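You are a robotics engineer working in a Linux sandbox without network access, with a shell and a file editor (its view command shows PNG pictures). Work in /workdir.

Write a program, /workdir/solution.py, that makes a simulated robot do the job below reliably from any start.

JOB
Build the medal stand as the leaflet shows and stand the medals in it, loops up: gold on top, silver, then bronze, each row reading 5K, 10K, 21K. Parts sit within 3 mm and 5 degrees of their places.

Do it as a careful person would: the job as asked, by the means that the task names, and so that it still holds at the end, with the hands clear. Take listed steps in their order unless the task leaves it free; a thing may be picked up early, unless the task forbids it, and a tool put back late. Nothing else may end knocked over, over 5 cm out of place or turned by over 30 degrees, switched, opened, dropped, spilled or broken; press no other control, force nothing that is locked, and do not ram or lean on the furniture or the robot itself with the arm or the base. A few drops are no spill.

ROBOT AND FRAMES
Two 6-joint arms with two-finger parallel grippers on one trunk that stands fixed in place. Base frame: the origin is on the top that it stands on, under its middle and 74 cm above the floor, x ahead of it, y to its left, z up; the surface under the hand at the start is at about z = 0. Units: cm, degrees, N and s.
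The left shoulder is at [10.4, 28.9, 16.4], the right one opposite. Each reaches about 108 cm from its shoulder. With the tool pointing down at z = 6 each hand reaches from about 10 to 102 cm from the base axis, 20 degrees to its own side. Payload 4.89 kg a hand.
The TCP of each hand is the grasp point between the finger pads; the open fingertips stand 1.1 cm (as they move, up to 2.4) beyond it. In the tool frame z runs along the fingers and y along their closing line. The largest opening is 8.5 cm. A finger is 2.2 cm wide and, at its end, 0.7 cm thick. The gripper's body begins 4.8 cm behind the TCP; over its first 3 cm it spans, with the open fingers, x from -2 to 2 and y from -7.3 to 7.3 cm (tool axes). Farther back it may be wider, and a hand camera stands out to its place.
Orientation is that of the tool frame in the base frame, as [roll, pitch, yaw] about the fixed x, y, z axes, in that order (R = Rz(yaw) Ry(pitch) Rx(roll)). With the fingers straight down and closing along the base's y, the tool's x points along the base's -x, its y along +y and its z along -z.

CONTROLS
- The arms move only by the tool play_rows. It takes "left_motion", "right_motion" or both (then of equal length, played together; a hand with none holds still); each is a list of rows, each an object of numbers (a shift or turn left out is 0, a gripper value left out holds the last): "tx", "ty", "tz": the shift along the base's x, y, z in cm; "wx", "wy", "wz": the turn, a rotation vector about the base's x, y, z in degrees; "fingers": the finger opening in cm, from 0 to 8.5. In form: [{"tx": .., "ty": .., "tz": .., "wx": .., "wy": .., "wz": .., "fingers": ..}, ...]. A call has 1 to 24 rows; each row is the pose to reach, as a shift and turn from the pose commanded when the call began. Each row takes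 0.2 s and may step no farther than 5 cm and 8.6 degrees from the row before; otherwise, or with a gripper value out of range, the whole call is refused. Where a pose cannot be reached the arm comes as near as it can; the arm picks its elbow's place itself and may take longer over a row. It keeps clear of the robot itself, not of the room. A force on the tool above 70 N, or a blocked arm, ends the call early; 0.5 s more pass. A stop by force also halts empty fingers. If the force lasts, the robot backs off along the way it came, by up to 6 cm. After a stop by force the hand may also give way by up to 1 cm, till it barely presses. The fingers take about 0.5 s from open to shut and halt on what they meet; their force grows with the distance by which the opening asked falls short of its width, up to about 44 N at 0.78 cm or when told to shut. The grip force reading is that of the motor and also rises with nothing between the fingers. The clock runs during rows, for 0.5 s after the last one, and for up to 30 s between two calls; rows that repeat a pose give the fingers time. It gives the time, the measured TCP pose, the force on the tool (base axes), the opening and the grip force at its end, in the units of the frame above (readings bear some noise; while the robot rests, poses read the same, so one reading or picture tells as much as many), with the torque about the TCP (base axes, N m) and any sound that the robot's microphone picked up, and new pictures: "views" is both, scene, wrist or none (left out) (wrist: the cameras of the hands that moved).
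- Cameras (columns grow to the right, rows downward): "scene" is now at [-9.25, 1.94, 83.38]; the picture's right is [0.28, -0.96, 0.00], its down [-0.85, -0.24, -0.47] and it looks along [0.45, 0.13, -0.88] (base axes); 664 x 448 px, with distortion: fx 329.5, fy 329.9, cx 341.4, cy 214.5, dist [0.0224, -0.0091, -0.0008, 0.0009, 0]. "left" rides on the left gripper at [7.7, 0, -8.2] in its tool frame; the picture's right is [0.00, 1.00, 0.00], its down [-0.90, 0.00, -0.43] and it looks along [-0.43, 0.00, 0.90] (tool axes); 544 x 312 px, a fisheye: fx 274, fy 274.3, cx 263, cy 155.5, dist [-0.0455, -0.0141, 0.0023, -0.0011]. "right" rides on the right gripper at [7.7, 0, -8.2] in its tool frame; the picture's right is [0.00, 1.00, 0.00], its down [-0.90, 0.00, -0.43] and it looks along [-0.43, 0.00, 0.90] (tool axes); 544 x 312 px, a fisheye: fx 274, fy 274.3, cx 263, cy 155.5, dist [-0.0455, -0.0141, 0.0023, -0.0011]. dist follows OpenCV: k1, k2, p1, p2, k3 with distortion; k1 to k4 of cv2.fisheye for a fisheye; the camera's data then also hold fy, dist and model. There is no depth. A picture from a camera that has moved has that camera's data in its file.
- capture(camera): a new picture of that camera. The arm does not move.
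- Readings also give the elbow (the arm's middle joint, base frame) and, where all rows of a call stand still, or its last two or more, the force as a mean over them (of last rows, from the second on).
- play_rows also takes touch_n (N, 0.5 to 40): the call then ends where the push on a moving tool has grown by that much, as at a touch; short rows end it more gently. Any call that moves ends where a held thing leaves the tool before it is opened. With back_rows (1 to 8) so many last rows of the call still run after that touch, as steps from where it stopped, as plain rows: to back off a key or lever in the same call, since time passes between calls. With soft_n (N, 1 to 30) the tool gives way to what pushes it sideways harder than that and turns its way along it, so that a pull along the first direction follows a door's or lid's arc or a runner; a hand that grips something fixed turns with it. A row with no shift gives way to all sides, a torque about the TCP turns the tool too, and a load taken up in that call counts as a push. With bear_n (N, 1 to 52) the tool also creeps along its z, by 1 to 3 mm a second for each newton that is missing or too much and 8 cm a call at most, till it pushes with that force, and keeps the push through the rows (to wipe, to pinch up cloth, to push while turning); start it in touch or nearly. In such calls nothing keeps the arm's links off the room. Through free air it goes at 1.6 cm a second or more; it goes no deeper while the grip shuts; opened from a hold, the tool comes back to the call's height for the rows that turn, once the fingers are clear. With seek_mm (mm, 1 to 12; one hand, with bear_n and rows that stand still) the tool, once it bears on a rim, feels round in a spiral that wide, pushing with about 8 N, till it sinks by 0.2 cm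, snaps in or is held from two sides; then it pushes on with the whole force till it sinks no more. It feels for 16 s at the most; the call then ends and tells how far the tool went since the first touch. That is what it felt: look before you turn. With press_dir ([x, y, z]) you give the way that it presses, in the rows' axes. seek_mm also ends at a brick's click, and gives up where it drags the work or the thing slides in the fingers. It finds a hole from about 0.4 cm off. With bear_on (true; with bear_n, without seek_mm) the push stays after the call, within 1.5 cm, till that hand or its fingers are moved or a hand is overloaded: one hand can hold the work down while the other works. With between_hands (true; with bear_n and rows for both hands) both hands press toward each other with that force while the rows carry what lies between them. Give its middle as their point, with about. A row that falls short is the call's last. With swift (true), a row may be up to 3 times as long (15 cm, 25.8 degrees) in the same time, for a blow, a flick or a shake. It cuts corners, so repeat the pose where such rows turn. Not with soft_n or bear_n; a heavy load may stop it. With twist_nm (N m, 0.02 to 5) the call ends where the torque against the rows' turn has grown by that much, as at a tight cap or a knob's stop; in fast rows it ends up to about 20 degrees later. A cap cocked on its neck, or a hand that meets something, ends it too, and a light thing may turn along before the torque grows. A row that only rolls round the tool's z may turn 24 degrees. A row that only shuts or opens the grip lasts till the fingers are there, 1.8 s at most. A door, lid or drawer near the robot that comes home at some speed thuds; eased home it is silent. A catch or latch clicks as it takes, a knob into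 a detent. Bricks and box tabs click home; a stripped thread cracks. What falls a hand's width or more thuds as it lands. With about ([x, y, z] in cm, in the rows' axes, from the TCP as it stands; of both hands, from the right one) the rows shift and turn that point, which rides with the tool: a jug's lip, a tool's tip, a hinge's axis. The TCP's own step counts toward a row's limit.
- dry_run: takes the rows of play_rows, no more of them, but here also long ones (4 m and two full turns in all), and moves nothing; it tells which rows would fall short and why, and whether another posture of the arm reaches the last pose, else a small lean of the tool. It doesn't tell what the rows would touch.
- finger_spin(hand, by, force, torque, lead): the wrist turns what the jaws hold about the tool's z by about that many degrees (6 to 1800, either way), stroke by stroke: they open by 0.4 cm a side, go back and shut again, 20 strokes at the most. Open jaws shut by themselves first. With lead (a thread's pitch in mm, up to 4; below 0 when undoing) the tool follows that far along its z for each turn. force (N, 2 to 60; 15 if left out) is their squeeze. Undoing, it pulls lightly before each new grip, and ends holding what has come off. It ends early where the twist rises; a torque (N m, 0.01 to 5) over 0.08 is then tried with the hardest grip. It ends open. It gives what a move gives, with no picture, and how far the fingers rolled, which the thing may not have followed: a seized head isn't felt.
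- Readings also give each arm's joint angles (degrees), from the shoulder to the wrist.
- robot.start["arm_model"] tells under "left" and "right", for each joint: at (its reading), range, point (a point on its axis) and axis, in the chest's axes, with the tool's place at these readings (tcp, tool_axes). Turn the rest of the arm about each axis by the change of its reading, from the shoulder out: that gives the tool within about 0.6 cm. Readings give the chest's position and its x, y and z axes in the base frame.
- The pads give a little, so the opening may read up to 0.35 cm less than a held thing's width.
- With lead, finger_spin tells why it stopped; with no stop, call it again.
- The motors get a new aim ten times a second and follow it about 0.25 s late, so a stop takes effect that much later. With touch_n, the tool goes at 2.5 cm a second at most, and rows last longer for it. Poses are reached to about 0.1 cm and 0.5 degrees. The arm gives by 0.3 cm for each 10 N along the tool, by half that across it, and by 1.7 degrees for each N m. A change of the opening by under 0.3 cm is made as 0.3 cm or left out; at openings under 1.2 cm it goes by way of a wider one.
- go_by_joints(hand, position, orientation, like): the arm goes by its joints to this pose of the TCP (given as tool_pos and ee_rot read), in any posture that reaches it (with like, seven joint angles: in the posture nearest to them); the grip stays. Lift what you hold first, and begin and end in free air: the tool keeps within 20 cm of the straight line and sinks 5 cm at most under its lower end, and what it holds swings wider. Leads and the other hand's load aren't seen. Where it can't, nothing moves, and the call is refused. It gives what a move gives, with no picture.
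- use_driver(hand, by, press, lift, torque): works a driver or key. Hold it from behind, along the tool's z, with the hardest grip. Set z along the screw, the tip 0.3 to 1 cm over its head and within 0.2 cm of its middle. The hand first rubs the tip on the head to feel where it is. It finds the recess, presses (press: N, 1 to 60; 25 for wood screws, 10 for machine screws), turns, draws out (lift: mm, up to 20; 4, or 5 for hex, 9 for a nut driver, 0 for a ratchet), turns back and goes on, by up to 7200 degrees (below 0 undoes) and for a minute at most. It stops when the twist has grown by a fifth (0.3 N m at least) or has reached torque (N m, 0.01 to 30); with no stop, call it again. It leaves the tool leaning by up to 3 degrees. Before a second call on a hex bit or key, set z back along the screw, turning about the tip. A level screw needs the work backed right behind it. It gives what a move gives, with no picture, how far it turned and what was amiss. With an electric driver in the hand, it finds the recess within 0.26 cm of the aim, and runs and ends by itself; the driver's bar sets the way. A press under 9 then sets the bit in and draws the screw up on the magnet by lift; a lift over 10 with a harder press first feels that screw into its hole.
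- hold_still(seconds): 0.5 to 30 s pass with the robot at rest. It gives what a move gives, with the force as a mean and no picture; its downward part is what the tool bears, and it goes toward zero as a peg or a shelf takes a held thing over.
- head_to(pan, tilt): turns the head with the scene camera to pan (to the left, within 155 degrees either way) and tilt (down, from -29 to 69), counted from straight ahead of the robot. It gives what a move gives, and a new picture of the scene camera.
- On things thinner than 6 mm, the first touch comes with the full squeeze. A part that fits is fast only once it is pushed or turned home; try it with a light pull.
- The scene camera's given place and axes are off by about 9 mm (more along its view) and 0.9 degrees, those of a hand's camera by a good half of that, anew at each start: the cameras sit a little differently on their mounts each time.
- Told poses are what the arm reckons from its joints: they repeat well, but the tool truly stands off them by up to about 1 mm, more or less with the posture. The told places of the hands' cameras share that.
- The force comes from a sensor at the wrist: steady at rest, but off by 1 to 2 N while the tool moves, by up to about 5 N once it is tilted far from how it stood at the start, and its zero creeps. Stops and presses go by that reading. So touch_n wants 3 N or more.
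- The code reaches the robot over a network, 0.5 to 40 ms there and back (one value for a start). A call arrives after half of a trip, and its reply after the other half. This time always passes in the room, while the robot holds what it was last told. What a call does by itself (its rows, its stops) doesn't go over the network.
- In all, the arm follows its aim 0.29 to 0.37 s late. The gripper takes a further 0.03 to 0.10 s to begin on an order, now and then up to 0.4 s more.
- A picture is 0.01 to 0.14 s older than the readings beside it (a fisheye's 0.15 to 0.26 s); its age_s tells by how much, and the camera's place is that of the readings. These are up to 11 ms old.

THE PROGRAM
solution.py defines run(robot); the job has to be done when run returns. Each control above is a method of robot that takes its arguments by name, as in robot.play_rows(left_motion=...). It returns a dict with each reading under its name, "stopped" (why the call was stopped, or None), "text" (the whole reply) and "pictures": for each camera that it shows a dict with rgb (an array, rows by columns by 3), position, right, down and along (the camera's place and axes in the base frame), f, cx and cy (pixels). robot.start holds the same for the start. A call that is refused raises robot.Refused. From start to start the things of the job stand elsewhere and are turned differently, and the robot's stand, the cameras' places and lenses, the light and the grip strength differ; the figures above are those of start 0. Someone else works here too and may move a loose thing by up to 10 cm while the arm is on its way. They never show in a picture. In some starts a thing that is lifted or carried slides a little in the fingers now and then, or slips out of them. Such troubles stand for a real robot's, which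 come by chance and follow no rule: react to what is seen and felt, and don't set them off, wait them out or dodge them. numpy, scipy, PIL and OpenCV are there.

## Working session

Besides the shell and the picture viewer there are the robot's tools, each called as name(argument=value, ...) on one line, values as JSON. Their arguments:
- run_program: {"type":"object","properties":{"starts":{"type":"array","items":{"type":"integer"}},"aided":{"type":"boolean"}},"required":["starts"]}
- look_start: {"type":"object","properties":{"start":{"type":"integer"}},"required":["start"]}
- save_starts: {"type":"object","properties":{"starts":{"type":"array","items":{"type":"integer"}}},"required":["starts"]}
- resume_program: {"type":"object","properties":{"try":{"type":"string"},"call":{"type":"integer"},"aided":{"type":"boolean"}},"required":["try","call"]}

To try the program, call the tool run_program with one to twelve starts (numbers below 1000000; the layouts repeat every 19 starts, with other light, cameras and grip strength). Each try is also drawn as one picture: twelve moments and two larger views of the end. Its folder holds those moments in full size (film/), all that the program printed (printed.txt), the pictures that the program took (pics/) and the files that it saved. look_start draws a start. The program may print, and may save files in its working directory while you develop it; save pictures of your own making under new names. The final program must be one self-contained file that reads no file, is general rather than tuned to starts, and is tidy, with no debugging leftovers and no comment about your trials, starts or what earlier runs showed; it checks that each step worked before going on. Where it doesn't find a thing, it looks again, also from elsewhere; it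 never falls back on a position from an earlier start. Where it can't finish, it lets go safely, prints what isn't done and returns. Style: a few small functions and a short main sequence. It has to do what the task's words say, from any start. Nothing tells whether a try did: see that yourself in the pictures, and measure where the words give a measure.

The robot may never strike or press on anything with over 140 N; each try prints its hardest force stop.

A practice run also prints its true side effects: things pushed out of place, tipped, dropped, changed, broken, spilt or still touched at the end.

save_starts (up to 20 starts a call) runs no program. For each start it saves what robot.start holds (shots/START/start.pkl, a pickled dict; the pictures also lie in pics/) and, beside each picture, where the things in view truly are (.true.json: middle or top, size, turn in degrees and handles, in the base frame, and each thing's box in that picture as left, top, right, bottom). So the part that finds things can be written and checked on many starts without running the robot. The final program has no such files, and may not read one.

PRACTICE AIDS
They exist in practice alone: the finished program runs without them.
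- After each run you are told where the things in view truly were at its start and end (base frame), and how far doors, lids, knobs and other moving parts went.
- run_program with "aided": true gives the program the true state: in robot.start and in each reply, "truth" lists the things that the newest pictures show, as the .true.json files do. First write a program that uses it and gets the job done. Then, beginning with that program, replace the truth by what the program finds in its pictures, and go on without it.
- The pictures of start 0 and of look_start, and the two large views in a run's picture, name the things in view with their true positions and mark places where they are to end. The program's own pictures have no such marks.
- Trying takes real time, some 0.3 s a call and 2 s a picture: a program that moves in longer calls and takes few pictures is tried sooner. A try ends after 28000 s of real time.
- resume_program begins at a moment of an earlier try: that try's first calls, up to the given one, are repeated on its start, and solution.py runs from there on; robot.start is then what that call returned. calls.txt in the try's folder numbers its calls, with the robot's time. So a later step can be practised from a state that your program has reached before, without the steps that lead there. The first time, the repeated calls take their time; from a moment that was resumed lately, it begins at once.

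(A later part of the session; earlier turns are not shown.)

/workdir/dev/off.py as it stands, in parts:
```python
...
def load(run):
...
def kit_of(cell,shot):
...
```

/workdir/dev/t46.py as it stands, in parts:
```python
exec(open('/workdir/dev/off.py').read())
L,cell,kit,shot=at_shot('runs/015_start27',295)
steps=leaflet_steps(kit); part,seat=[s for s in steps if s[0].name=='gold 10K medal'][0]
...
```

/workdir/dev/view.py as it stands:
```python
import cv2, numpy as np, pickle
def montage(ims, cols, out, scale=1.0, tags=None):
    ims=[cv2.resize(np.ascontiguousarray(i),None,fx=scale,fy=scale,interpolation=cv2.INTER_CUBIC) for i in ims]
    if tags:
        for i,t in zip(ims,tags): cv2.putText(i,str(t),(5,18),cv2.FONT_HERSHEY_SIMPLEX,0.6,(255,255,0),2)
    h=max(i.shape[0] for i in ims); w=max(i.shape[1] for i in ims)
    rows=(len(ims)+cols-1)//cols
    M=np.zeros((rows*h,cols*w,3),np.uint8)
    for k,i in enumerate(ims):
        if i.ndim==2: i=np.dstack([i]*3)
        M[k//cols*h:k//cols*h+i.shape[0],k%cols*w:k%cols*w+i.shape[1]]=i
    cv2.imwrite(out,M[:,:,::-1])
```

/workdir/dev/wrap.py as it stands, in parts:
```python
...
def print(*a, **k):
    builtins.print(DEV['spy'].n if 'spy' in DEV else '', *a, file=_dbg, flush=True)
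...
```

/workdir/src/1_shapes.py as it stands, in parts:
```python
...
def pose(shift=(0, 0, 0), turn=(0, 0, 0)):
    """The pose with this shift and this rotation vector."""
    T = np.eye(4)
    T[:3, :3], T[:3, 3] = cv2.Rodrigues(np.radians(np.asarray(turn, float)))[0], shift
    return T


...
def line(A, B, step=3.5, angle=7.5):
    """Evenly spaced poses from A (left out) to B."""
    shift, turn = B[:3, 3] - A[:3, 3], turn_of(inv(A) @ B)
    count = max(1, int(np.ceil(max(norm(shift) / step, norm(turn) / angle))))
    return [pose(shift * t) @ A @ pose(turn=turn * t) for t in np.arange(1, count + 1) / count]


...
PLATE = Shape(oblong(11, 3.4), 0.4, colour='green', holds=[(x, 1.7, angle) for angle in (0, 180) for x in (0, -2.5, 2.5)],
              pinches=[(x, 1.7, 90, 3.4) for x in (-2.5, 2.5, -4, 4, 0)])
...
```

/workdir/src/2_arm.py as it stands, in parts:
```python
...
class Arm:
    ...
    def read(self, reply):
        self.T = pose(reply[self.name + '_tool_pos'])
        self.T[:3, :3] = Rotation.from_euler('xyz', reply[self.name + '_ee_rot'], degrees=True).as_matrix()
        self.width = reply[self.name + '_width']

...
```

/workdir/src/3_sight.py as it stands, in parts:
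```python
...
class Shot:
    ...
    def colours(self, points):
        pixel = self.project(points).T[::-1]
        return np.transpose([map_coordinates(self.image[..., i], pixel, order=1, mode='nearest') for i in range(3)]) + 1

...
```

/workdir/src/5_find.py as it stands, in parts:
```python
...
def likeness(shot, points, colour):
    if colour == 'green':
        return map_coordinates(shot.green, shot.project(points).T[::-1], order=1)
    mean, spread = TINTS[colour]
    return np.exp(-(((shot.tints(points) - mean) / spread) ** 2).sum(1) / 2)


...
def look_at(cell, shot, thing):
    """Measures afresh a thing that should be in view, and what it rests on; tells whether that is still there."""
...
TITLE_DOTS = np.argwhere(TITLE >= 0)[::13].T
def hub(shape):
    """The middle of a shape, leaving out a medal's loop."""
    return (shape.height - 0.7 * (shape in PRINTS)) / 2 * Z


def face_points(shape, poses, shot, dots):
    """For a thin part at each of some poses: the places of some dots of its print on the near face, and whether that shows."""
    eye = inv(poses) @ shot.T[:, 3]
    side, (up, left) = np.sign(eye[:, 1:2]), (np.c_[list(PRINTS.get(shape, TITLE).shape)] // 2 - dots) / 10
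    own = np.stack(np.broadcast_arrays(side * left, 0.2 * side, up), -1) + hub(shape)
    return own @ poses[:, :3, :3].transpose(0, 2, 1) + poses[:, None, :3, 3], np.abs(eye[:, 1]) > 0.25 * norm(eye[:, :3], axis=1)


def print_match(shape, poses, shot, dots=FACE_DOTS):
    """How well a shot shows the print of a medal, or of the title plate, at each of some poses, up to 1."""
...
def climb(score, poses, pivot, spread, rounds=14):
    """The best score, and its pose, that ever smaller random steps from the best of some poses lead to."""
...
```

```bash
cd /workdir && cat src/7_handle.py; cat dev/wrap.py dev/e12.py dev/t54.py dev/mk.sh dev/logs.py dev/m1.py
```

```text
# ---------------------------------------------------------------- choosing grips

HOVER, LIFT, SNUG, SLANT = 7, 3, 0.25, 5


class Grip:
    """A tool pose in a part's frame, from where the fingertips are; the width that it holds; how awkward it is."""

    def __init__(self, tips, width, cost):
        self.T, self.width, self.cost = tips @ flat(0, 0, -fingertips(width)), width, cost
        self.opening = width + (0.8 if 2 < width < 3 else 1.2)

    def balls(self):
        return moved_balls(self.T, np.r_[finger_balls(self.width), finger_balls(self.opening), HAND_BALLS])


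def face_grips(shape):
    for (i, (x, z, angle)), tilt, flip in itertools.product(enumerate(shape.holds), (0, 12, -12, 24, -24, 36, -36), (0, 180)):
        tips = pose((x, 0, z), angle * Y) @ flat(0, 0, 1.1 * abs(np.sin(np.radians(tilt))), flip) @ pose(turn=tilt * Y) @ DOWN
        yield Grip(tips, shape.thickness, abs(tilt) / 30 + 0.5 * (i > 0))


def on_corner(tilt):
    """From a spot on a surface to the fingertips that stand on it with this tilt."""
    return pose(turn=tilt * Y) @ flat(1.1 * np.sign(tilt), 0)


def rim_grips(shape):
    tilts, depth = (0,) if shape is SIDE else (0, 25, -25, 50, -50), min(shape.thickness / 2, 0.8)
    for (x, z, angle, width), face, tilt, flip in itertools.product(shape.pinches, (90, -90), tilts, (90, -90)):
        tips = pose((x, 0, z), -angle * Y) @ pose(turn=face * X) @ flat(0, 0, depth, flip) @ on_corner(tilt)
        yield Grip(tips, width, 0.5 + abs(tilt) / 25 + abs(x) / 8)


def backed(T, distance=HOVER):
    return T @ flat(0, 0, -distance)


def room_at(cell, arm, part, T, grip, *others):
    """The room that an arm has to hold a part at this pose or the others, and to come and go."""
    tool = T @ grip.T
    poses = [tool, backed(tool), raised(tool, HOVER)] + [other @ grip.T for other in others]
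    room = -1 if tool[2, 2] > -0.3 else cell.clearance(arm, [arm.joints(P) for P in poses], part=part)
    if room > 0:
        fingers = np.vstack([moved_balls(backed(tool, back), np.r_[finger_balls(opening), link_balls(opening)])
                             for back, opening in ((0, grip.width), (0, grip.opening), (1.5, grip.opening), (3, grip.opening))])
        room = min(room, 1 + 5 * box_gap(fingers, cell.boxes(part)), 3 + 6 * (fingers[:, 2] - fingers[:, 3]).min())
    return min(room, 1.5)


def picks(cell, part):
    """The arms and grips with which a part can be taken up, and their room."""
    found = [(room_at(cell, arm, part, part.T, grip), arm, grip) for arm in cell.arms
             for grip in (*face_grips(part.shape), *rim_grips(part.shape))]
    return best_first((room - grip.cost - cell.doubt(part, arm), arm, grip, room) for room, arm, grip in found if room > 0)


def landings(cell, part, seat, options):
    """Those of some arms and grips that can put a part in a seat, each with the way round that it goes in."""
    yaws = (0,) if any(t.holder is part for t in cell.things) else seat.yaws
    found = [(min(room, room_at(cell, arm, part, seat.at(yaw), grip, entry(part, seat.at(yaw)))), arm, grip, yaw)
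             for arm, grip, room in options for yaw in yaws if grip.width == part.shape.thickness]
    return best_first((room - grip.cost - cell.doubt(part, arm) + 0.3 * (arm is cell.active) - yaw / 900, arm, grip, yaw)
                      for room, arm, grip, yaw in found if room > 0)


def hover(seat, yaw, grip):
    return raised(seat.at(yaw) @ grip, seat.depth + 3)


def entry(part, T):
    """The pose in which a part enters its seat: a side dips its tall end, a little short of the slot's end."""
    end = part.shape.length / 2
    return T @ flat(end - 0.4, 0) @ pose(turn=SLANT * Y) @ flat(-end, 0) if part.shape is SIDE else T


def carry(cell, arm, part, grip, start, goal):
    """The route by which an arm would carry a part in a grip."""
    return cell.route(arm, start, goal, cell.load(part, grip), part=part)


def direct_ways(cell, part, seat):
    """Arms, grips and ways round by which one hand can take a part to a seat, with the poses on the way."""
    for arm, grip, yaw in landings(cell, part, seat, picks(cell, part))[:12]:
        route = carry(cell, arm, part, grip.T, raised(part.T @ grip.T, LIFT), hover(seat, yaw, grip.T))
        if route:
            yield arm, grip, yaw, thinned(route[0], 18) + [entry(part, seat.at(yaw)) @ grip.T, raised(seat.at(yaw) @ grip.T, -0.6)]


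def second_grips(cell, giver, part, grip, seat):
    """The grips by which the other hand could take a part over and seat it, with the way round."""
    free = [(cell.other(giver), second, 1.5) for second in face_grips(part.shape) if ball_gap(second.balls(), grip.balls()) > 0.2]
    return landings(cell, part, seat, free)[:8]


def meetings(cell, giver, part, grip, seat):
    """Poses in the air where the other hand can take a part over, with its grip and the way round for the seat."""
    for taker, second, yaw in second_grips(cell, giver, part, grip, seat):
        between, level, found = grip.T[:3, 2] + second.T[:3, 2] + 1e-6, pose(-hub(part.shape)), []
        axis = np.cross(between, -Z)
        level = pose(turn=axis / norm(axis) * np.degrees(np.arctan2(norm(axis), -between[2]))) @ level
        for x, y, z, spin in itertools.product((32, 46), (-18, 0, 18), (22, 34), range(0, 360, 20)):
            T = flat(x, y, z, spin) @ level
            giving, taking = ([arm.joints(P) for P in (T @ G, backed(T @ G))] for arm, G in ((giver, grip.T), (taker, second.T)))
            room = cell.clearance(giver, giving, cell.load(part, grip.T), part=part)
            if room > 0.5:
                room = min(room, cell.clearance(taker, taking, partner=np.vstack(giver.body(giving[0])[1:]), part=part), 3)
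                found.append((room - np.abs(np.array([giving[0], taking[0]])[:, 3:5]).max() / 30 - z / 20, T, room))
        for T, room in best_first(found)[:4]:
            if room > 0.5 and carry(cell, taker, part, second.T, T @ second.T, hover(seat, yaw, second.T)):
                yield T, second, yaw


def ways(cell, part, seat):
    """The direct ways, then those with a change of hands, which have no way round as yet."""
    yield from direct_ways(cell, part, seat)
    firsts = ((giver, grip) for giver, grip, _ in picks(cell, part) if second_grips(cell, giver, part, grip, seat))
    for giver, grip in itertools.islice(firsts, 12):
        if any(carry(cell, giver, part, grip.T, raised(part.T @ grip.T, LIFT), T @ grip.T)
               for T, _, _ in meetings(cell, giver, part, grip, seat)):
            yield giver, grip, None, []


def free_spots(cell, part, attitude=np.eye(4)):
    """Seats on the bare table with room for a part in some attitude, those in the middle of it first."""
    boxes, found = cell.boxes(part), []
    attitude = raised(attitude, -apply(attitude, part.shape.edges[:, :3])[:, 2].min())
    for x, y, yaw in itertools.product(range(16, 57, 5), cell.walls[1] - np.arange(20, 121, 5), range(0, 180, 30)):
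        T = flat(x, y, 0, yaw) @ attitude
        balls = outline_balls(part.shape, T)
        if balls[:, 0].min() > 10 and balls[:, 0].max() < 62 and box_gap(balls, boxes) > (2 if part.shape is RAIL else 6) \
                and min(norm(balls[:, :2] - arm.foot[:2], axis=1).min() for arm in cell.arms) > 16:
            found.append((-norm((x - 35, y)), Seat(None, T)))
    return [seat for seat, in best_first(found)]


# ---------------------------------------------------------------- handling parts

def grasp(arm, part, grip, is_there=lambda: True):
    """Lowers the hovering hand round a part and shuts it if the part is still there, or comes back empty."""
    goal, on_rim = part.T @ grip.T, grip.width != part.shape.thickness
    stretch = fingertips(grip.width) - fingertips(grip.opening)
    stopped = arm.move(backed(goal, 1.5), step=1, rest=0, touch_n=6) or \
        arm.move(backed(goal, -(stretch + 0.25) * on_rim), step=0.15 if on_rim else 0.4, touch_n=4)
    short = -(inv(goal) @ arm.T)[2, 3]
    if short < 0.6 and is_there():
        if on_rim:
            arm.move(backed(goal, short + stretch - 0.03 if stopped else -0.15), rest=1)
        arm.play([arm.T] * 2, grip.width - 1 if on_rim else 0)
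    print(' take', round(short, 2), arm.width)
    if abs(arm.width - grip.width) > 0.27 + grip.width / 30:
        arm.play([arm.T] * 2, grip.opening)
        arm.move(backed(arm.T), step=1.5)
        raise Astray('the fingers did not get hold of it')
    off = inv(goal) @ arm.T
    part.place, part.holder, part.fallen, arm.gripped = inv(grip.T @ flat(off[0, 3], 0, off[2, 3])), arm, False, arm.width


def let_go(arm, opening):
    arm.gripped = 0
    arm.play([arm.T] * 2, opening)
    arm.move(backed(arm.T), step=1.5, rest=0)


def reach(cell, part, options):
    """Brings a hand over a part by the first of these ways that is open."""
    for arm, grip, yaw, onward in options:
        cell.use(arm)
        if cell.go(arm, backed(part.T @ grip.T), grip.opening) and arm.can_play([part.T @ grip.T] + onward):
            return arm, grip, yaw


def take_up(cell, part, seat):
    """Takes up a part in a way that leads to a seat, following it if it was moved; returns that way, if there is one."""
    def is_there():
        return part.fallen or look_at(cell, cell.shoot(arm), part) or sure
    sure = part.fallen
    for _ in range(4):
        try:
            way = reach(cell, part, ways(cell, part, seat))
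            if not way:
                return None
            arm, grip, yaw = way
            print(part.name, arm.name, turn_of(grip.T @ DOWN).round(), grip.width, yaw)
            if is_there():
                grasp(arm, part, grip, lambda: part.holder or is_there())
                arm.move(raised(arm.T, LIFT), step=0.6, rest=0)
                return way
        except Astray:
            cell.failures[part, cell.active] += 1
            if sure:
                break
        sure = not find_moved(cell, part.root)
    part.lose()
    raise Astray(f'the {part.name} is not where it was')


def hand_over(cell, giver, part, grip, seat):
    """Passes a part to the other hand; returns that arm, its grip and the way round for the seat."""
    taker = cell.other(giver)
    for T, second, yaw in itertools.islice(meetings(cell, giver, part, grip, seat), 10):
        cell.park(taker)
        if cell.go(giver, T @ grip.T):
            before = part.place
            m = fit(part, [cell.shoot(giver)], cell.things, (0.1, 0.1, 0.1, 4, 4, 4))
            print(' in hand', round(m, 2), (inv(before) @ part.place)[:3, 3].round(2), turn_of(inv(before) @ part.place).round(1), T[:3, 3].round(), turn_of(second.T @ DOWN).round())
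            if cell.go(taker, backed(part.T @ second.T), second.opening) and taker.can_play([part.T @ second.T]):
                grasp(taker, part, second)
                let_go(giver, grip.opening)
                cell.use(taker)
                return taker, second, yaw
    raise Astray('the hands could not meet')


def feel(arm, part, T, rim):
    """Lowers the held part from above a rim toward a pose; tells how far above that pose it touches."""
    goal = T @ inv(part.place)
    below = rim + 0.4 - (arm.T - goal)[2, 3]
    if below > -0.5:
        arm.play(line(arm.T, raised(arm.T, max(below, 0.2)), 0.7) + [raised(goal, rim + 0.4)] * 2)
    elif arm.move(raised(goal, rim + 0.6), step=0.4, touch_n=5):
        return (arm.T - goal)[2, 3]
    if not arm.move(raised(goal, -0.6), step=0.12, rest=1, touch_n=3.5):
        raise Astray('there is nothing under it')
    return (arm.T - goal)[2, 3]


def feel_round(arm, part, T, depth, nudges, snug):
    """Feels the held part into a slot near a pose, allowing for a slide in the fingers; tells whether it went in."""
    heights = {(0, 0): feel(arm, part, T, depth)}
    if heights[0, 0] > snug:
        slid = feel(arm, part, T @ flat(0.45, 0.45), heights[0, 0] + depth) - depth
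        print(' slid', round(slid, 2))
        if apply(part.T, part.shape.corners)[:, 2].max() - slid < apply(arm.T, fingertips(arm.width) * Z)[2]:
            raise Astray('something is in the way')
        if slid > 0.15:
            part.put(raised(part.T, -slid), arm)
            heights = {(0, 0): feel(arm, part, T, depth)}
    best = (0, 0)
    while heights[best] > snug and len(heights) < min(len(nudges), 9):
        nudge = min((n for n in nudges if n not in heights), key=lambda n: norm(np.subtract(n, best)) + 0.1 * norm(n))
        heights[nudge] = feel(arm, part, T @ flat(*nudge), depth)
        if heights[nudge] < max(snug, heights[best] - 0.25):
            best = nudge
    print(' insert', {k: round(float(v), 2) for k, v in heights.items()})
    if heights[best] > snug and feel(arm, part, T @ flat(*best), depth) > snug:
        arm.play([arm.T] * 3, bear_n=8, seek_mm=7, press_dir=[0, 0, -1])
        print(' seek', (inv(T) @ part.T)[:3, 3].round(2))
    return -0.7 < (part.T - T)[2, 3] <= snug


NUDGES = [(x * 0.12, y * 0.12) for y in (0, -1, 1, -2, 2) for x in (0, -1, 1, -2, 2)]


def grip_lower(arm, part, distance):
    """Takes a new hold, lower down, on a part that stands."""
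    T = part.T
    arm.play([arm.T] * 2, arm.width + 0.6)
    arm.move(raised(arm.T, -distance), step=0.4, touch_n=4)
    arm.play([arm.T] * 2, 0)
    part.put(T, arm)


def hook_in(arm, side, T, depth):
    """Dips a side's tall end into its slot, slides it to the slot's end and lays the side down.

    If the short end stays on the rim, the side turns in the fingers, and the hand has to turn further.
    """
    as_taken, corner = side.place, flat(side.shape.length / 2, 0)
    if not feel_round(arm, side, entry(side, T), depth, NUDGES[::5], 0.65):
        return False
    side.put(raised(side.T, (T - side.T @ corner)[2, 3]), arm)
    slid = (arm.T @ as_taken - side.T)[2, 3]
    if slid > 0.8:
        grip_lower(arm, side, slid)
    level = (T @ inv(side.place))[2, 3]
    for slant in (SLANT, 4, 4):
        arm.move(raised(arm.T, 0.3), rest=0)
        stop = arm.move(pose(T[:3, 0]) @ arm.T, step=0.1, rest=1, touch_n=4)
        hinge, pushed = flat(*(side.T @ corner)[:2, 3], T[2, 3], yaw_of(T)), pose(0.18 * T[:3, 0]) @ arm.T
        above = hinge @ pose(turn=-slant * Y) @ inv(hinge) @ pushed
        arm.play([pushed] + line(pushed, above, 0.15, 0.8) + line(above, raised(above, -0.9), 0.12), touch_n=12)
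        print(' hook', bool(stop), *(inv(T @ corner) @ hinge)[:2, 3].round(2), round(arm.T[2, 3] - level, 2), turn_of(inv(T) @ side.T).round(1))
        if arm.T[2, 3] < level + 0.18:
            return True
    return False


def insert(arm, part, T, depth):
    """Lowers the held part into its slot, or onto the table; tells whether it went in."""
    if not depth:
        return arm.move(raised(T @ inv(part.place), -2), step=0.3, touch_n=4)
    return hook_in(arm, part, T, depth) if part.shape is SIDE else feel_round(arm, part, T, depth, NUDGES, SNUG)


def put(cell, arm, part, opening, seat, yaw):
    """Carries the held part to its seat, following that if it was moved, and leaves it there."""
    sure = not seat.holder
    for _ in range(4):
        try:
            if not cell.go(arm, hover(seat, yaw, inv(part.place))):
                break
            if (seat.holder and look_at(cell, cell.shoot(arm), seat.holder) or sure) and insert(arm, part, seat.at(yaw), seat.depth):
                part.put(seat.at(0), seat.holder)
                return let_go(arm, opening)
        except Astray:
            pass
        arm.move(raised(arm.T, 4), step=0.8)
        if sure:
            break
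        sure = not find_moved(cell, seat.holder.root)
    cell.failures[part, arm] += 1
    raise Astray(f'the {part.name} did not go in')


def bring(cell, part, seat):
    """Moves a part to a seat; tells whether there was a way."""
    way = take_up(cell, part, seat)
    if way:
        arm, grip, yaw = way if way[2] is not None else hand_over(cell, way[0], part, way[1], seat)
        put(cell, arm, part, grip.opening, seat, yaw)
    return bool(way)


def better_places(cell, part):
    """Poses that a lying part can be slid to, and at which a hand has room to take it."""
    T, rim = part.T, moved_balls(raised(part.T, 0.4), part.shape.edges[:, :4] * (1, 1, 1, 0))
    for distance, bearing in itertools.product((3, 6, 10), range(0, 360, 30)):
        shift = distance * flat(0, 0, 0, bearing)[:3, 0]
        if all(box_gap(moved_balls(pose(shift * share), rim), cell.boxes(part)) > 0 for share in (0.25, 0.5, 0.75, 1)):
            part.place = pose(shift) @ T
            count, part.place = len(picks(cell, part)), T
            if count:
                yield min(count, 8) - distance, pose(shift) @ T


def drag(cell, part):
    """Draws a lying part into the open with the fingertips on it; tells whether there was a way."""
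    if abs(part.T[2, 1]) < 0.8 and part.shape is not RAIL:
        return False
    top = part.middle + part.shape.thickness / 2 * Z
    presses = [Grip(inv(part.T) @ flat(*top, yaw) @ DOWN @ on_corner(tilt), 0, abs(tilt) / 40)
               for yaw in range(0, 360, 30) for tilt in (0, 25, -25, 45, -45)]
    for T, in best_first(itertools.islice(better_places(cell, part), 8)):
        found = [(room_at(cell, arm, part, part.T, press, T), arm, press) for arm in cell.arms for press in presses]
        way = reach(cell, part, best_first((room - press.cost, arm, press, 0, [T @ press.T]) for room, arm, press in found if room > 0))
        if way:
            arm, press, _ = way
            if arm.move(backed(part.T @ press.T, -1), 0, step=0.4, touch_n=4):
                arm.move(pose((T - part.T)[:3, 3]) @ arm.T, step=0.55, rest=1, bear_n=5, press_dir=[0, 0, -1])
            arm.move(backed(arm.T), 1.2, step=1.5)
            part.place = T
            return True
    return False


def free_hand(cell, arm):
    """Lays down what a hand still holds; from then on it counts as fallen."""
    part, holds, arm.gripped = cell.held(arm), arm.width > arm.gripped - 0.25, 0
    if part and holds:
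        cell.use(arm)
        grip = inv(part.place)
        attitude = pose(turn=np.sign(grip[1, 2]) * -90 * X) if abs(grip[1, 2]) > 0.5 else pose(turn=180 * X * (grip[2, 2] > 0))
        spots = (spot.at(yaw) @ grip for spot in free_spots(cell, part, attitude)[:60:3] for yaw in spot.yaws)
        any(cell.go(arm, raised(T, 3)) for T in spots)
        arm.move(raised(arm.T, -arm.T[2, 3]), step=0.5, touch_n=5)
        part.lose()
        let_go(arm, min(arm.width + 1.5, 8.5))
    elif part:
        part.lose()
        arm.move(raised(arm.T, max(0, 24 - arm.T[2, 3])), 1.2)


import pickle, traceback, time, builtins
_dbg = open('dbg.txt', 'w')
np.set_printoptions(suppress=True, linewidth=200)
def print(*a, **k):
    builtins.print(DEV['spy'].n if 'spy' in DEV else '', *a, file=_dbg, flush=True)
DEV = dict(shots=[], events=[], truth=None)
class Spy:
    def __init__(s, robot):
        s.r, s.start, s.Refused, s.n = robot, robot.start, robot.Refused, 0
        DEV['truth'] = robot.start.get('truth'); DEV['spy'] = s; s.last = robot.start
    def __getattr__(s, name):
        def call(**kw):
            out = getattr(s.r, name)(**kw); s.n += 1
            if name != 'dry_run':
                if 'clock' in out: s.last = out
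                if out.get('truth') is not None and out.get('pictures'): DEV['truth'] = out['truth']
                DEV['events'].append((s.n, name, {k: (v[-1], len(v)) if 'motion' in k else v for k, v in kw.items()}, out['text']))
            return out
        return call
_shoot = Cell.shoot
def shoot(self, arm):
    shot = _shoot(self, arm)
    import sys
    DEV['shots'].append(dict(n=DEV['spy'].n, by=sys._getframe(1).f_code.co_name, pic=shot.lens, arm=arm.name, mount=arm.mount.copy(), truth=DEV['truth'],
                             arms={a.name: (a.T.copy(), a.width) for a in self.arms},
                             tag=DEV.get('tag'), things=[(t.name, t.T.copy(), getattr(t.holder, 'name', None)) for t in self.things]))
    return shot
Cell.shoot = shoot
def dump():
    DEV['start'] = {k: v for k, v in DEV['spy'].start.items() if k != 'pictures'}
    pics = [cv2.imencode('.png', s['pic']['rgb'])[1] for s in DEV['shots']]
    for i in range(0, len(pics), 80): pickle.dump(pics[i:i + 80], open('rgb%02d.pkl' % (i // 80), 'wb'))
    for s in DEV['shots']: s['pic'] = dict(s['pic'], rgb=None)
    pickle.dump({k: v for k, v in DEV.items() if k != 'spy'}, open('log.pkl', 'wb'))

def truth_of(part):
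    key = {'5K': 'round', '10K': 'six sided', '21K': 'square'}
    w = part.name.split()
    name = f'{key[w[1]]} {w[0]} medal' if 'K' in part.name else part.name
    return [t for t in DEV['truth'] or [] if name in t['name'] and ('sided' in t['name']) == ('sided' in name)]

RNG = np.random.default_rng()
PLAN, TRIES = set(), collections.Counter()
_steps, _go, _retrieve, _search, _drag = leaflet_steps, Cell.go, retrieve, search, drag
def leaflet_steps(kit):
    steps = _steps(kit)
    parts = [p for p, _ in steps]
    PLAN.update([kit.plate] + [parts[6 + i] for i in RNG.choice(9, 4, replace=False)] + [(kit.sides + kit.rails)[RNG.integers(5)]])
    return steps
def search(cell, kit, part, seat):
    found = _search(cell, kit, part, seat)
    tr = sorted(truth_of(part), key=lambda t: norm(part.middle - t['centre']))[:1]
    print('FOUND', found, part.name, [(t['centre'], t['tilt'], (part.middle - t['centre']).round(1).tolist()) for t in tr], round(np.degrees(np.arccos(part.T[2, 2]))), 'base', apply(inv(kit.base.T), part.middle).round(), 'rack', apply(inv(kit.medal_rack.T), part.middle)[:2].round())
    return found
def drag(cell, part):
    a = part.middle; ok = _drag(cell, part); print('DRAG', ok, (part.middle - a).round(1)); return ok
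def retrieve(cell, kit, steps, part, seat):
    TRIES[part] += 1
    ok = TRIES[part] <= 4 and _retrieve(cell, kit, steps, part, seat)
    if not ok and (part is kit.plate or part.shape in PRINTS and (part.waits or TRIES[part] > 4)):
        print('ABANDON', part.name); steps.remove((part, seat)); return True
    return ok
def go(self, arm, goal, fingers=None):
    part = self.held(arm)
    if part in PLAN:
        PLAN.remove(part)
        route = self.route(arm, arm.T, goal, self.load(part, inv(part.place)))
        if route:
            poses = route[0] + route[1]
            k = RNG.integers(1, len(route[0]) + 1)
            print('DROP', part.name, k, len(poses), poses[k - 1][:3, 3].round(1))
            if k > 12: arm.play(poses[:k - 10]); poses, k = poses[k - 10:], 10
            rows = arm.rows((poses + [goal] * 3)[:k + 2])
            for r in rows[-3:]: r['fingers'] = part.shape.thickness + 2.5
            arm.read(self.robot.play_rows(**{arm.name + '_motion': rows}))
            arm.play([arm.T] * 2, 0)
    return _go(self, arm, goal, fingers)
Cell.go = go
_run = run
def run(robot):
    try:
        _run(Spy(robot))
    except Exception:
        print(traceback.format_exc())
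    finally:
        dump()
exec(open('/workdir/dev/off.py').read())
# plate_match and drag smoke test
L,cell,shots=load('runs/015_start20')
S=[s for s in shots if s.log['by']=='view' and {n:h for n,T,h in s.log['things']}.get('title plate')=='base'][:3]
kit=kit_of(cell,S[-1]); S[0].arm.mount=S[0].log['mount']; T0=kit.plate.T; kit.plate.lose(); kit.plate.place=UNSEEN
t=time.time()
for poses in list(colour_guesses(cell,kit.plate,S,T0[:3,3]))[:3]:
    print(plate_match(cell,kit.plate,poses,S),err(kit.plate.T,T0),time.time()-t)
L,cell,kit,shot=at_shot('runs/015_start20',S[0].log['n'])
for a in cell.arms: a.width=1.6; a.T=a.body(PARKED+(a.inward*90,0,0,0,0,0))[0]; a.parked=a.balls()
kit.plate.lose(); kit.plate.place=kit.base.T@pose((0,-10.3,0.2),90*X)
print(len(picks(cell,kit.plate)))
def play(self,poses,fingers=None,**o): self.T=poses[-1]; print('play',self.T[:3,3],fingers,o); return o.get('touch_n')==4
Arm.play=play; t=time.time()
print(drag(cell,kit.plate),apply(inv(kit.base.T),kit.plate.middle),time.time()-t)
#!/bin/bash
cd /workdir; cat src/[1-8]*.py dev/wrap.py dev/$1.py > solution.py; python3 -c "import ast;ast.parse(open('solution.py').read())"
import pickle,glob,cv2
def read_log(run):
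    L=pickle.load(open(run+'/log.pkl','rb'))
    pics=sum((pickle.load(open(f,'rb')) for f in sorted(glob.glob(run+'/rgb*.pkl'))),[])
    for s,p in zip(L['shots'],pics): s['pic']['rgb']=cv2.imdecode(p,-1)
    return L

_run = run
def run(robot):
    try:
        _run(Spy(robot))
    except Exception:
        print(traceback.format_exc())
    finally:
        dump()
```

```bash
cd /workdir && cat dev/off.py; ls runs | tail -40; cat dev/sm.py; sed -n '/^def plate_match/,/^def /p;/^def text_side/,/^def /p' old/src_v5/6_fallen.py | head -60; grep -n "PLATE" old/src_v5/6_fallen.py
```

```text
import glob,pickle,sys,time,os
sys.path.insert(0,'/workdir/dev')
for f in sorted(glob.glob('/workdir/src/[1-8]*.py')): exec(compile(open(f).read(),f,'exec'))
from view import montage
np.set_printoptions(precision=3,suppress=True,linewidth=170)
class Fake:
    Refused=Exception
    def __init__(s,start): s.start=start
    def dry_run(s,**k): return dict(text='every row is in reach')
def load(run):
    from logs import read_log
    L=read_log(run)
    cell=Cell(Fake(L['start'])); shots=[]
    for s in L['shots']:
        for a in cell.arms: a.T,a.width=s['arms'][a.name]
        arm=[a for a in cell.arms if a.name==s['arm']][0]
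        sh=Shot(s['pic'],arm,cell.other(arm)); sh.log=s; shots.append(sh)
    return L,cell,shots
def truth_T(t):
    n=t['name']; x,y,_=t['centre']; z=t['foot_top_z'][0]
    return flat(x,y,z,t['yaw']+(90 if 'side' in n and 'sided' not in n else 0))
def shape_of(n):
    for k,v in (('base',BASE),('stepped',SIDE),('rail',RAIL),('title',PLATE),('round',MEDALS['5K']),('six',MEDALS['10K']),('square',MEDALS['21K'])):
        if k in n: return v
def overlay(shot,things,scale=2,only=None):
    im=cv2.resize((255*(shot.lens['rgb']/255.)**0.7).astype(np.uint8),None,fx=scale,fy=scale,interpolation=cv2.INTER_CUBIC)
    for t in only or things:
        e=placed_edges(t,shot.edges_of(t,things))
        if len(e):
            for p in shot.project(e[:,:3]): cv2.circle(im,tuple(np.round((p+0.5)*scale-0.5).astype(int)),1,(0,255,0),-1)
    return im
def err(T,U):
    D=inv(U)@T; return np.r_[D[:3,3],turn_of(D)]
def shp(n):
    for k,v in (('base',BASE),('side rack',SIDE_RACK),('medal rack',MEDAL_RACK),('side',SIDE),('rail',RAIL),('title',PLATE),('leaflet',LEAFLET),*MEDALS.items()):
        if k in n: return v
_src=open('/workdir/dev/e5.py').read(); exec(_src[_src.index('def truth_things'):_src.index('def run')])
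SURVEYS=sorted(glob.glob('/workdir/runs/008_*'))+['/workdir/runs/006_start1','/workdir/runs/006_start3']
def scene_of(shot):
    "things of a logged shot, with holders"
    raw=shot.log['things']; things=[Thing(n,shp(n) or LEAFLET,T.copy()) for n,T,h in raw]
    arms={'left':None,'right':None}
    for t,(n,T,h) in zip(things,raw):
        if h in arms: t.held=True
        elif h:
            c=[u for u in things if u.name==h]
            t.put(T,min(c,key=lambda u:norm((inv(u.T)@T)[1:3,3]-(0,1.3))))
    shot.arm.mount=shot.log['mount'].copy()
    return things
def terr(t,truth):
    c=apply(t.T,(0,0,t.shape.height/2)); u=min(truth,key=lambda u:norm(np.array(u['centre'])-c)); return (c-u['centre'])@t.T[:3,:3]
def kit_of(cell,shot):
    "a kit with the logged state of a shot"
    kit=Kit(); raw=shot.log['things']; used=set()
    order=[kit.base,None,kit.side_rack,*kit.sides,kit.medal_rack,kit.plate,*kit.medals,*kit.rails]
    names=[r[0] for r in raw]; things=[]
    pools={'base':[kit.base],'side rack':[kit.side_rack],'side':list(kit.sides),'medal rack':[kit.medal_rack],'title plate':[kit.plate],'rail':list(kit.rails)}
    med=list(kit.medals)
    for n,T,h in raw:
        if n=='leaflet': t=Thing('leaflet',LEAFLET,T)
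        elif 'K medal' in n: t=med.pop(0); t.name,t.shape=n,MEDALS[n.split()[1]]
        else: t=pools[n].pop(0)
        t.place,t.holder=T.copy(),None; things.append(t)
    for t,(n,T,h) in zip(things,raw):
        if h in('left','right'): t.put(T,[a for a in cell.arms if a.name==h][0])
        elif h:
            c=[u for u in things if u.name==h]
            t.put(T,min(c,key=lambda u:norm((inv(u.T)@T)[1:3,3]-(0,1.3))))
    cell.things=things; cell.walls[1]=max(69,kit.base.T[1,3]+70)
    return kit
def at_shot(run,n):
    L,cell,shots=load(run); shot=[s for s in shots if s.log['n']<=n][-1]
    for a in cell.arms: a.T,a.width=shot.log['arms'][a.name]
    for a in cell.arms: a.parked=a.balls() if a is not shot.arm else a.body(PARKED+(a.inward*90,0,0,0,0,0))[1]
    cell.active=shot.arm; shot.arm.mount=shot.log['mount'].copy()
    return L,cell,kit_of(cell,shot),shot
def why(self, arm, joints, load=NOTHING, partner=None, part=None, low=False):
    joints=np.reshape(joints,(-1,6))
    bad=~((joints>=JOINT_LOW)&(joints<=JOINT_HIGH))
    if bad.any(): return 'lim%s'%np.flatnonzero(bad.any(0))
    partner=self.other(arm).parked if partner is None else partner; out=[]
    for i,q in enumerate(joints):
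        T,near,fore,hand=arm.body(q); ld=moved_balls(T,load); links=np.r_[near[4:],fore]; b=np.vstack([links,hand]+([] if low else [ld])); boxes=self.boxes(part,arm)
        for k,v in dict(reach=(q[2]-17)/10,selfhand=ball_gap(hand,near)-1+.7*low,selfload=ball_gap(ld,near)-1+.7*low,partner=ball_gap(np.r_[b,ld],partner)-1,mast=ball_gap(np.r_[b,ld],MAST_BALLS)-1,box=box_gap(b,boxes)+1,linkbox=box_gap(links,boxes),wall=(self.walls-b[:,:2]-b[:,3:]).min()).items(): out.append((v,k,i))
    v,k,i=min(out); return '%s%.1f@%d/%d'%(k,v,i,len(joints))
def trace():
    _c=Cell.clearance
    def c(self,*a,**k):
        print(('L:' if k.get('low') else '')+why(self,*a,**k),end=' '); return _c(self,*a,**k)
    Cell.clearance=c; return _c
011_start0
011_start1
011_start15
011_start5
012_start1
013_start1
013_start15
013_start17
013_start18
013_start3
013_start5
013_start8
013_start9
014_start0
014_start13
014_start15
014_start3
014_start8
015_start20
015_start21
015_start23
015_start24
015_start25
015_start26
015_start27
015_start34
016_start26
017_start10
017_start11
017_start12
017_start13
017_start14
017_start16
018_start19
018_start22
018_start28
018_start29
018_start30
018_start36
019_start30
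"short summary of dbg logs: only what is unusual"
import sys,glob,re,pickle
for run in sorted(sum((glob.glob(f'/workdir/runs/{a}*') for a in sys.argv[1].split(',')),[])):
    out=[]; ways=[]
    for l in open(run+'/dbg.txt'):
        l=l.rstrip(); w=l.split()
        if len(w)<2: continue
        k=w[1]
        if k=='base' and float(w[-1])>0.85: continue
        if k=='locate' and float(re.search(r'([\d.]+) \[',l)[1])>0.6 and int(w[0])<80: continue
        if k=='medals' and l.endswith('True'): continue
        if k=='look':
            m=re.search(r'([\d.]+) \[(.*)\]',l)
            if float(m[1])>0.35 and max(abs(float(x)) for x in m[2].split())<0.3: continue
        if k=='take' and abs(float(w[2]))<0.15 and float(w[3])>0.3: continue
        if k=='insert' and l.count(':')==1 and abs(float(l.split(':')[1][:-1]))<0.2: continue
        if k=='hook' and w[2]=='True' and abs(float(w[5]))<0.2: continue
        if k=='check' and 'True' in l: continue
        m=re.match(r'(\d+) (.*) (left|right) (\[.*\]) ([\d.]+) (\w+)',l)
        if m:
            ways.append(m[3][0]); last=re.sub(r' +',' ',l)
            if m[6]=='None': out.append(last); last=None
            continue
        if ways and last: out.append(last); last=None
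        out.append(re.sub(r' +',' ',l)[:int(sys.argv[2]) if len(sys.argv)>2 else 170])
    try:
        E=pickle.load(open(run+'/log.pkl','rb'))['events']
        for n,name,kw,text in E:
            for l in text.split('\n'):
                if re.search('leant|blocked|out of reach|thud|left the tool|hardest',l) and 'hardest press' not in l and 'stops so far' not in l: out.append(f'! {n} {l[:120]}')
    except Exception as e: out.append('no log')
    print('==',run.split('/')[-1],''.join(ways)); print('\n'.join(out)) if out else 0
91:    if part.shape is PLATE:
94:            part.place = part.place @ pose(PLATE.height * Z, 180 * Y)
```

```bash
cd /workdir && sed -n 82,100p old/src_v5/6_fallen.py; cat > dev/t55.py <<'EOF'
exec(open('/workdir/dev/off.py').read())
# rectified views of the plate in stand and rack
ims=[]
for run in ('runs/015_start20','runs/015_start21','runs/015_start23','runs/015_start24'):
    try: L,cell,shots=load(run)
    except Exception as e: print(run,e); continue
    S=[s for s in shots if s.log['by']=='view']
    inb=[s for s in S if {n:h for n,T,h in s.log['things']}.get('title plate')=='base'][:1]
    for s in S[:1]+inb:
        kit=kit_of(cell,s); s.arm.mount=s.log['mount']
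        dots=np.indices((59*4,135*4)).reshape(2,-1)/4
        pts,sh=face_points(PLATE,kit.plate.T[None],s,dots)
        col=s.colours(pts[0]).reshape(59*4,135*4,3)
        gr=likeness(s,pts[0],'green').reshape(59*4,135*4)
        ims.append(np.hstack([(255*(np.clip(col,0,255)/255)**0.7).astype(np.uint8),np.dstack([gr*255]*3).astype(np.uint8)]))
        T=kit.plate.T
        print(run,print_match(PLATE,np.array([T,T@pose(2*hub(PLATE),180*Y)]),s,TITLE_DOTS))
im=np.vstack(ims); cv2.imwrite('pics/m.png',cv2.resize(im,None,fx=0.6,fy=0.6,interpolation=cv2.INTER_AREA)[...,::-1])
EOF
OMP_NUM_THREADS=1 python3 dev/t55.py | head -20
```

```text
        poses[:, :3, :3] = Rotation.from_quat(RANDOM.normal(size=(len(poses), 4))).as_matrix()
        poses[:, :3, 3] = RANDOM.choice(points, len(poses), p=votes ** 3 / (votes ** 3).sum())
        T = climb(filled, poses, 0 * X, (1.2, 0.8, 1.2, 9, 9, 9), 22)[1]
        yield [T @ pose(turn=roll * X) @ pose(-hub(part.shape)) for roll in (np.arange(0, 360, 45) if part.shape is RAIL else [0])]


def edge_match(cell, part, poses, shots):
    """Puts a part where its edges show best, starting from some poses; tells how well they do."""
    match = fit_best(part, poses, shots, cell.things, leeway=ANYHOW, reach=9)
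    if part.shape is PLATE:
        low, high = (np.mean([shot.tints(apply(part.T, np.linspace((-4, 0, z), (4, 0, z), 40)))[:, 1] for shot in shots]) for z in (0.8, 2.6))
        if low > high:
            part.place = part.place @ pose(PLATE.height * Z, 180 * Y)
    return match * (part.middle[2] > -0.2)


def find_near(cell, part, spot, expected):
    """Looks for a fallen part round a spot on the table, and at some poses where it may well be."""
    guesses, match = (medal_guesses, medal_match) if part.shape in PRINTS else (colour_guesses, edge_match)Traceback (most recent call last):
  File "/workdir/dev/t55.py", line 10, in <module>
    kit=kit_of(cell,s); s.arm.mount=s.log['mount']
  File "<string>", line 62, in kit_of
KeyError: 'medal'
```

```bash
cd /workdir && python3 - <<'EOF'
s=open('dev/off.py').read()
s=s.replace("        elif 'K medal' in n:","        elif n=='medal': t=med.pop(0)\n        elif 'K medal' in n:")
open('dev/off.py','w').write(s)
EOF
OMP_NUM_THREADS=1 python3 dev/t55.py | head -20
```

```text
runs/015_start20 [0.373 0.381]
runs/015_start20 [0.416 0.45 ]
runs/015_start21 [0.359 0.426]
runs/015_start21 [0.574 0.559]
runs/015_start23 [0.413 0.46 ]
runs/015_start23 [0.601 0.563]
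runs/015_start24 [0.407 0.477]
runs/015_start24 [0.565 0.545]
```

View /workdir/pics/m.png

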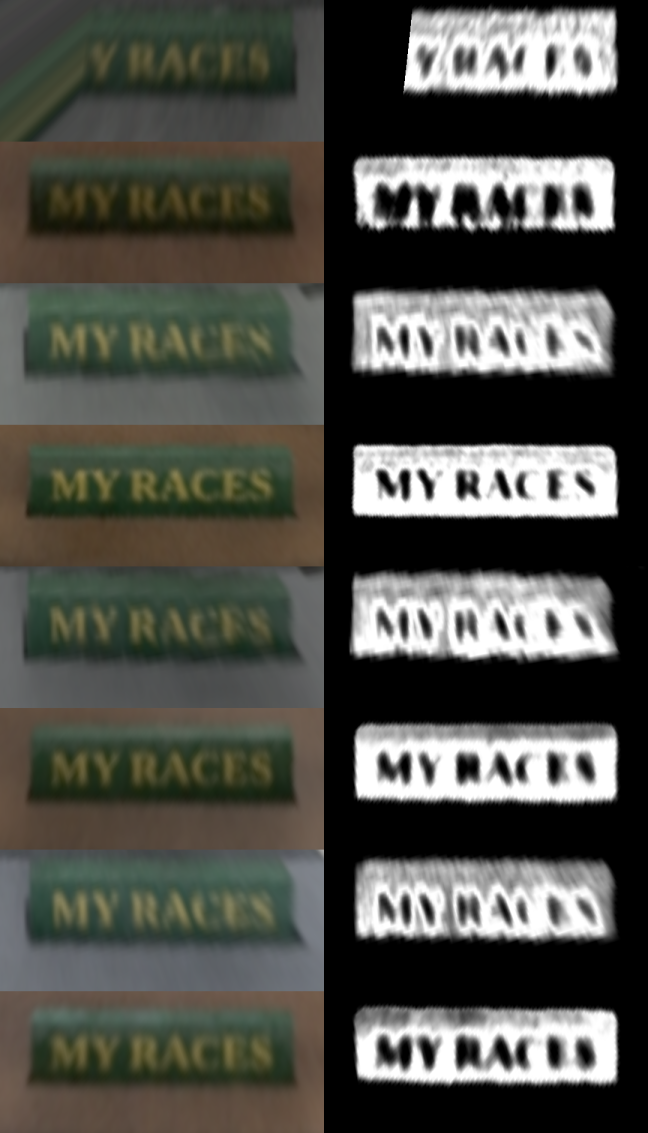

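```bash
cd /workdir && cat > dev/t56.py <<'EOF'
exec(open('/workdir/dev/off.py').read())
acc=[]; keep=[]
for run in ('runs/015_start20','runs/015_start21','runs/015_start23','runs/015_start24','runs/015_start25','runs/015_start27'):
    try: L,cell,shots=load(run)
    except Exception as e: print(run,e); continue
    S=[s for s in shots if s.log['by']=='view']
    inb=[s for s in S if {n:h for n,T,h in s.log['things']}.get('title plate')=='base'][:1]
    for s in inb:
        kit=kit_of(cell,s); s.arm.mount=s.log['mount']; look_at(cell,s,kit.base)
        dots=np.indices((59*6,135*6)).reshape(2,-1)/6
        pts,sh=face_points(PLATE,kit.plate.T[None],s,dots)
        col=np.log(s.colours(pts[0]).reshape(59*6,135*6,3)[...,0]+10); acc.append((col-col[100:220,100:700].mean())/col[100:220,100:700].std())
m=np.mean(acc,0); np.save('/tmp/title.npy',m)
im=np.dstack([np.clip(m*60+90,0,255)]*3).astype(np.uint8)
for x in range(0,135,10): cv2.line(im,(x*6,0),(x*6,60),(255,0,0),1); cv2.putText(im,str(x),(x*6+2,12),0,0.4,(0,0,255)); cv2.line(im,(x*6,215),(x*6,354),(255,0,0),1)
for y in range(0,59,5): cv2.line(im,(0,y*6),(110,y*6),(255,0,0),1); cv2.putText(im,str(y),(0,y*6+12),0,0.4,(0,0,255))
cv2.imwrite('pics/m.png',cv2.resize(im,None,fx=1.5,fy=1.5))
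EOF
OMP_NUM_THREADS=1 python3 dev/t56.py | head -20
```

```text
  look base 0.91 [-0.09 -0.02 -0.04]
  look base 0.91 [-0.03 -0.01 -0.04]
  look base 0.95 [-0.04  0.03 -0.03]
  look base 0.94 [ 0.06 -0.04 -0.05]
  look base 0.96 [ 0.02  0.   -0.03]
runs/015_start27 [Errno 2] No such file or directory: 'runs/015_start27/log.pkl'
```

View /workdir/pics/m.png

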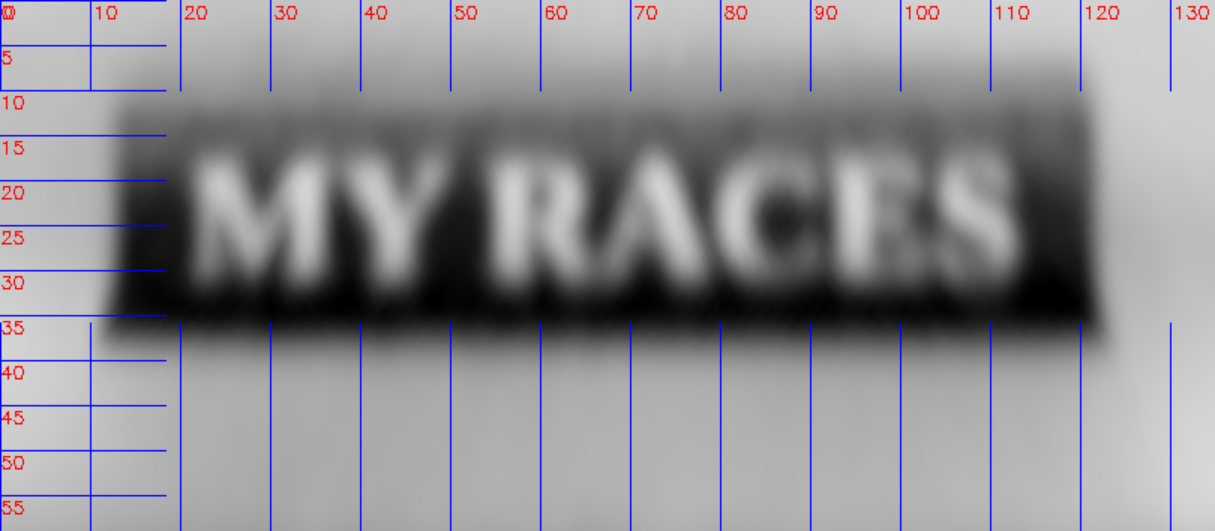

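```bash
cd /workdir && cat > dev/t57.py <<'EOF'
exec(open('/workdir/dev/off.py').read())
ST=[[(23,31),(23,18),(28,29),(34,18),(34,31)],[(40,18),(43,25),(47,18),(43,25),(43,31)],[(57,31),(57,18),(63,20),(60,25),(65,31)],[(68,31),(72,18),(77,31)],
[(88,19),(83,19),(81,25),(83,30),(88,30)],[(100,18),(95,18),(95,31),(100,31)],[(110,19),(106,19),(106,23),(111,26),(111,30),(106,31)]]
page=np.pad(np.ones((35,111),np.float32),12)
TITLE=cv2.GaussianBlur(cv2.polylines(page,list(map(np.int32,ST)),False,0,2),(0,0),1.2)
WD=np.mgrid[16:34:2,19:116].reshape(2,-1)[:,::2]
for run in ('runs/015_start20','runs/015_start21','runs/015_start23','runs/015_start24','runs/015_start25'):
    L,cell,shots=load(run)
    S=[s for s in shots if s.log['by']=='view']
    inb=[s for s in S if {n:h for n,T,h in s.log['things']}.get('title plate')=='base']
    for s in S[:1]+inb[:1]+inb[-1:]:
        kit=kit_of(cell,s); s.arm.mount=s.log['mount']; T=kit.plate.T
        r, g, b = np.moveaxis(np.log(s.image / s.white + 0.03), 2, 0)
        out=[]
        for pic in (np.clip(np.minimum(g - r + 0.06, g - b) / 0.22, 0, 1),np.clip(np.minimum(g-r+0.06,2.5*(g-b))/0.35,0,1),np.clip(np.minimum(g-r+0.1,3*(g-b))/0.45,0,1),-r):
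            s.green=np.float32(pic)
            out.append([round(float(climb(lambda P:print_match(PLATE,P,s,WD),U[None],hub(PLATE),(0.15,0.01,0.2,1,1,1),6)[0]),2) for U in (T,T@pose(2*hub(PLATE)+0.9*Z,180*Y))])
        print(run,out)
EOF
OMP_NUM_THREADS=1 python3 dev/t57.py | head -20
```

```text
runs/015_start20 [[0.5, 0.29], [0.6, 0.35], [0.59, 0.33], [0.47, 0.26]]
runs/015_start20 [[0.73, 0.4], [0.72, 0.33], [0.73, 0.32], [0.75, 0.37]]
runs/015_start20 [[0.36, 0.14], [0.36, 0.18], [0.31, 0.16], [0.63, 0.3]]
runs/015_start21 [[0.66, 0.3], [0.8, 0.4], [0.79, 0.4], [0.79, 0.41]]
runs/015_start21 [[0.79, 0.37], [0.85, 0.4], [0.85, 0.4], [0.77, 0.39]]
runs/015_start21 [[0.62, 0.14], [0.6, 0.13], [0.59, 0.13], [0.72, 0.3]]
runs/015_start23 [[0.66, 0.29], [0.8, 0.35], [0.8, 0.35], [0.78, 0.38]]
runs/015_start23 [[0.81, 0.37], [0.84, 0.39], [0.84, 0.4], [0.81, 0.37]]
runs/015_start23 [[0.65, 0.24], [0.64, 0.2], [0.63, 0.2], [0.7, 0.33]]
runs/015_start24 [[0.62, 0.28], [0.79, 0.38], [0.79, 0.36], [0.79, 0.4]]
runs/015_start24 [[0.83, 0.43], [0.83, 0.42], [0.82, 0.4], [0.78, 0.38]]
runs/015_start24 [[0.51, 0.15], [0.51, 0.14], [0.5, 0.13], [0.69, 0.36]]
runs/015_start25 [[0.68, 0.29], [0.8, 0.35], [0.8, 0.36], [0.83, 0.33]]
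runs/015_start25 [[0.8, 0.41], [0.78, 0.36], [0.78, 0.34], [0.77, 0.36]]
runs/015_start25 [[0.51, 0.3], [0.5, 0.3], [0.49, 0.27], [0.75, 0.33]]
```

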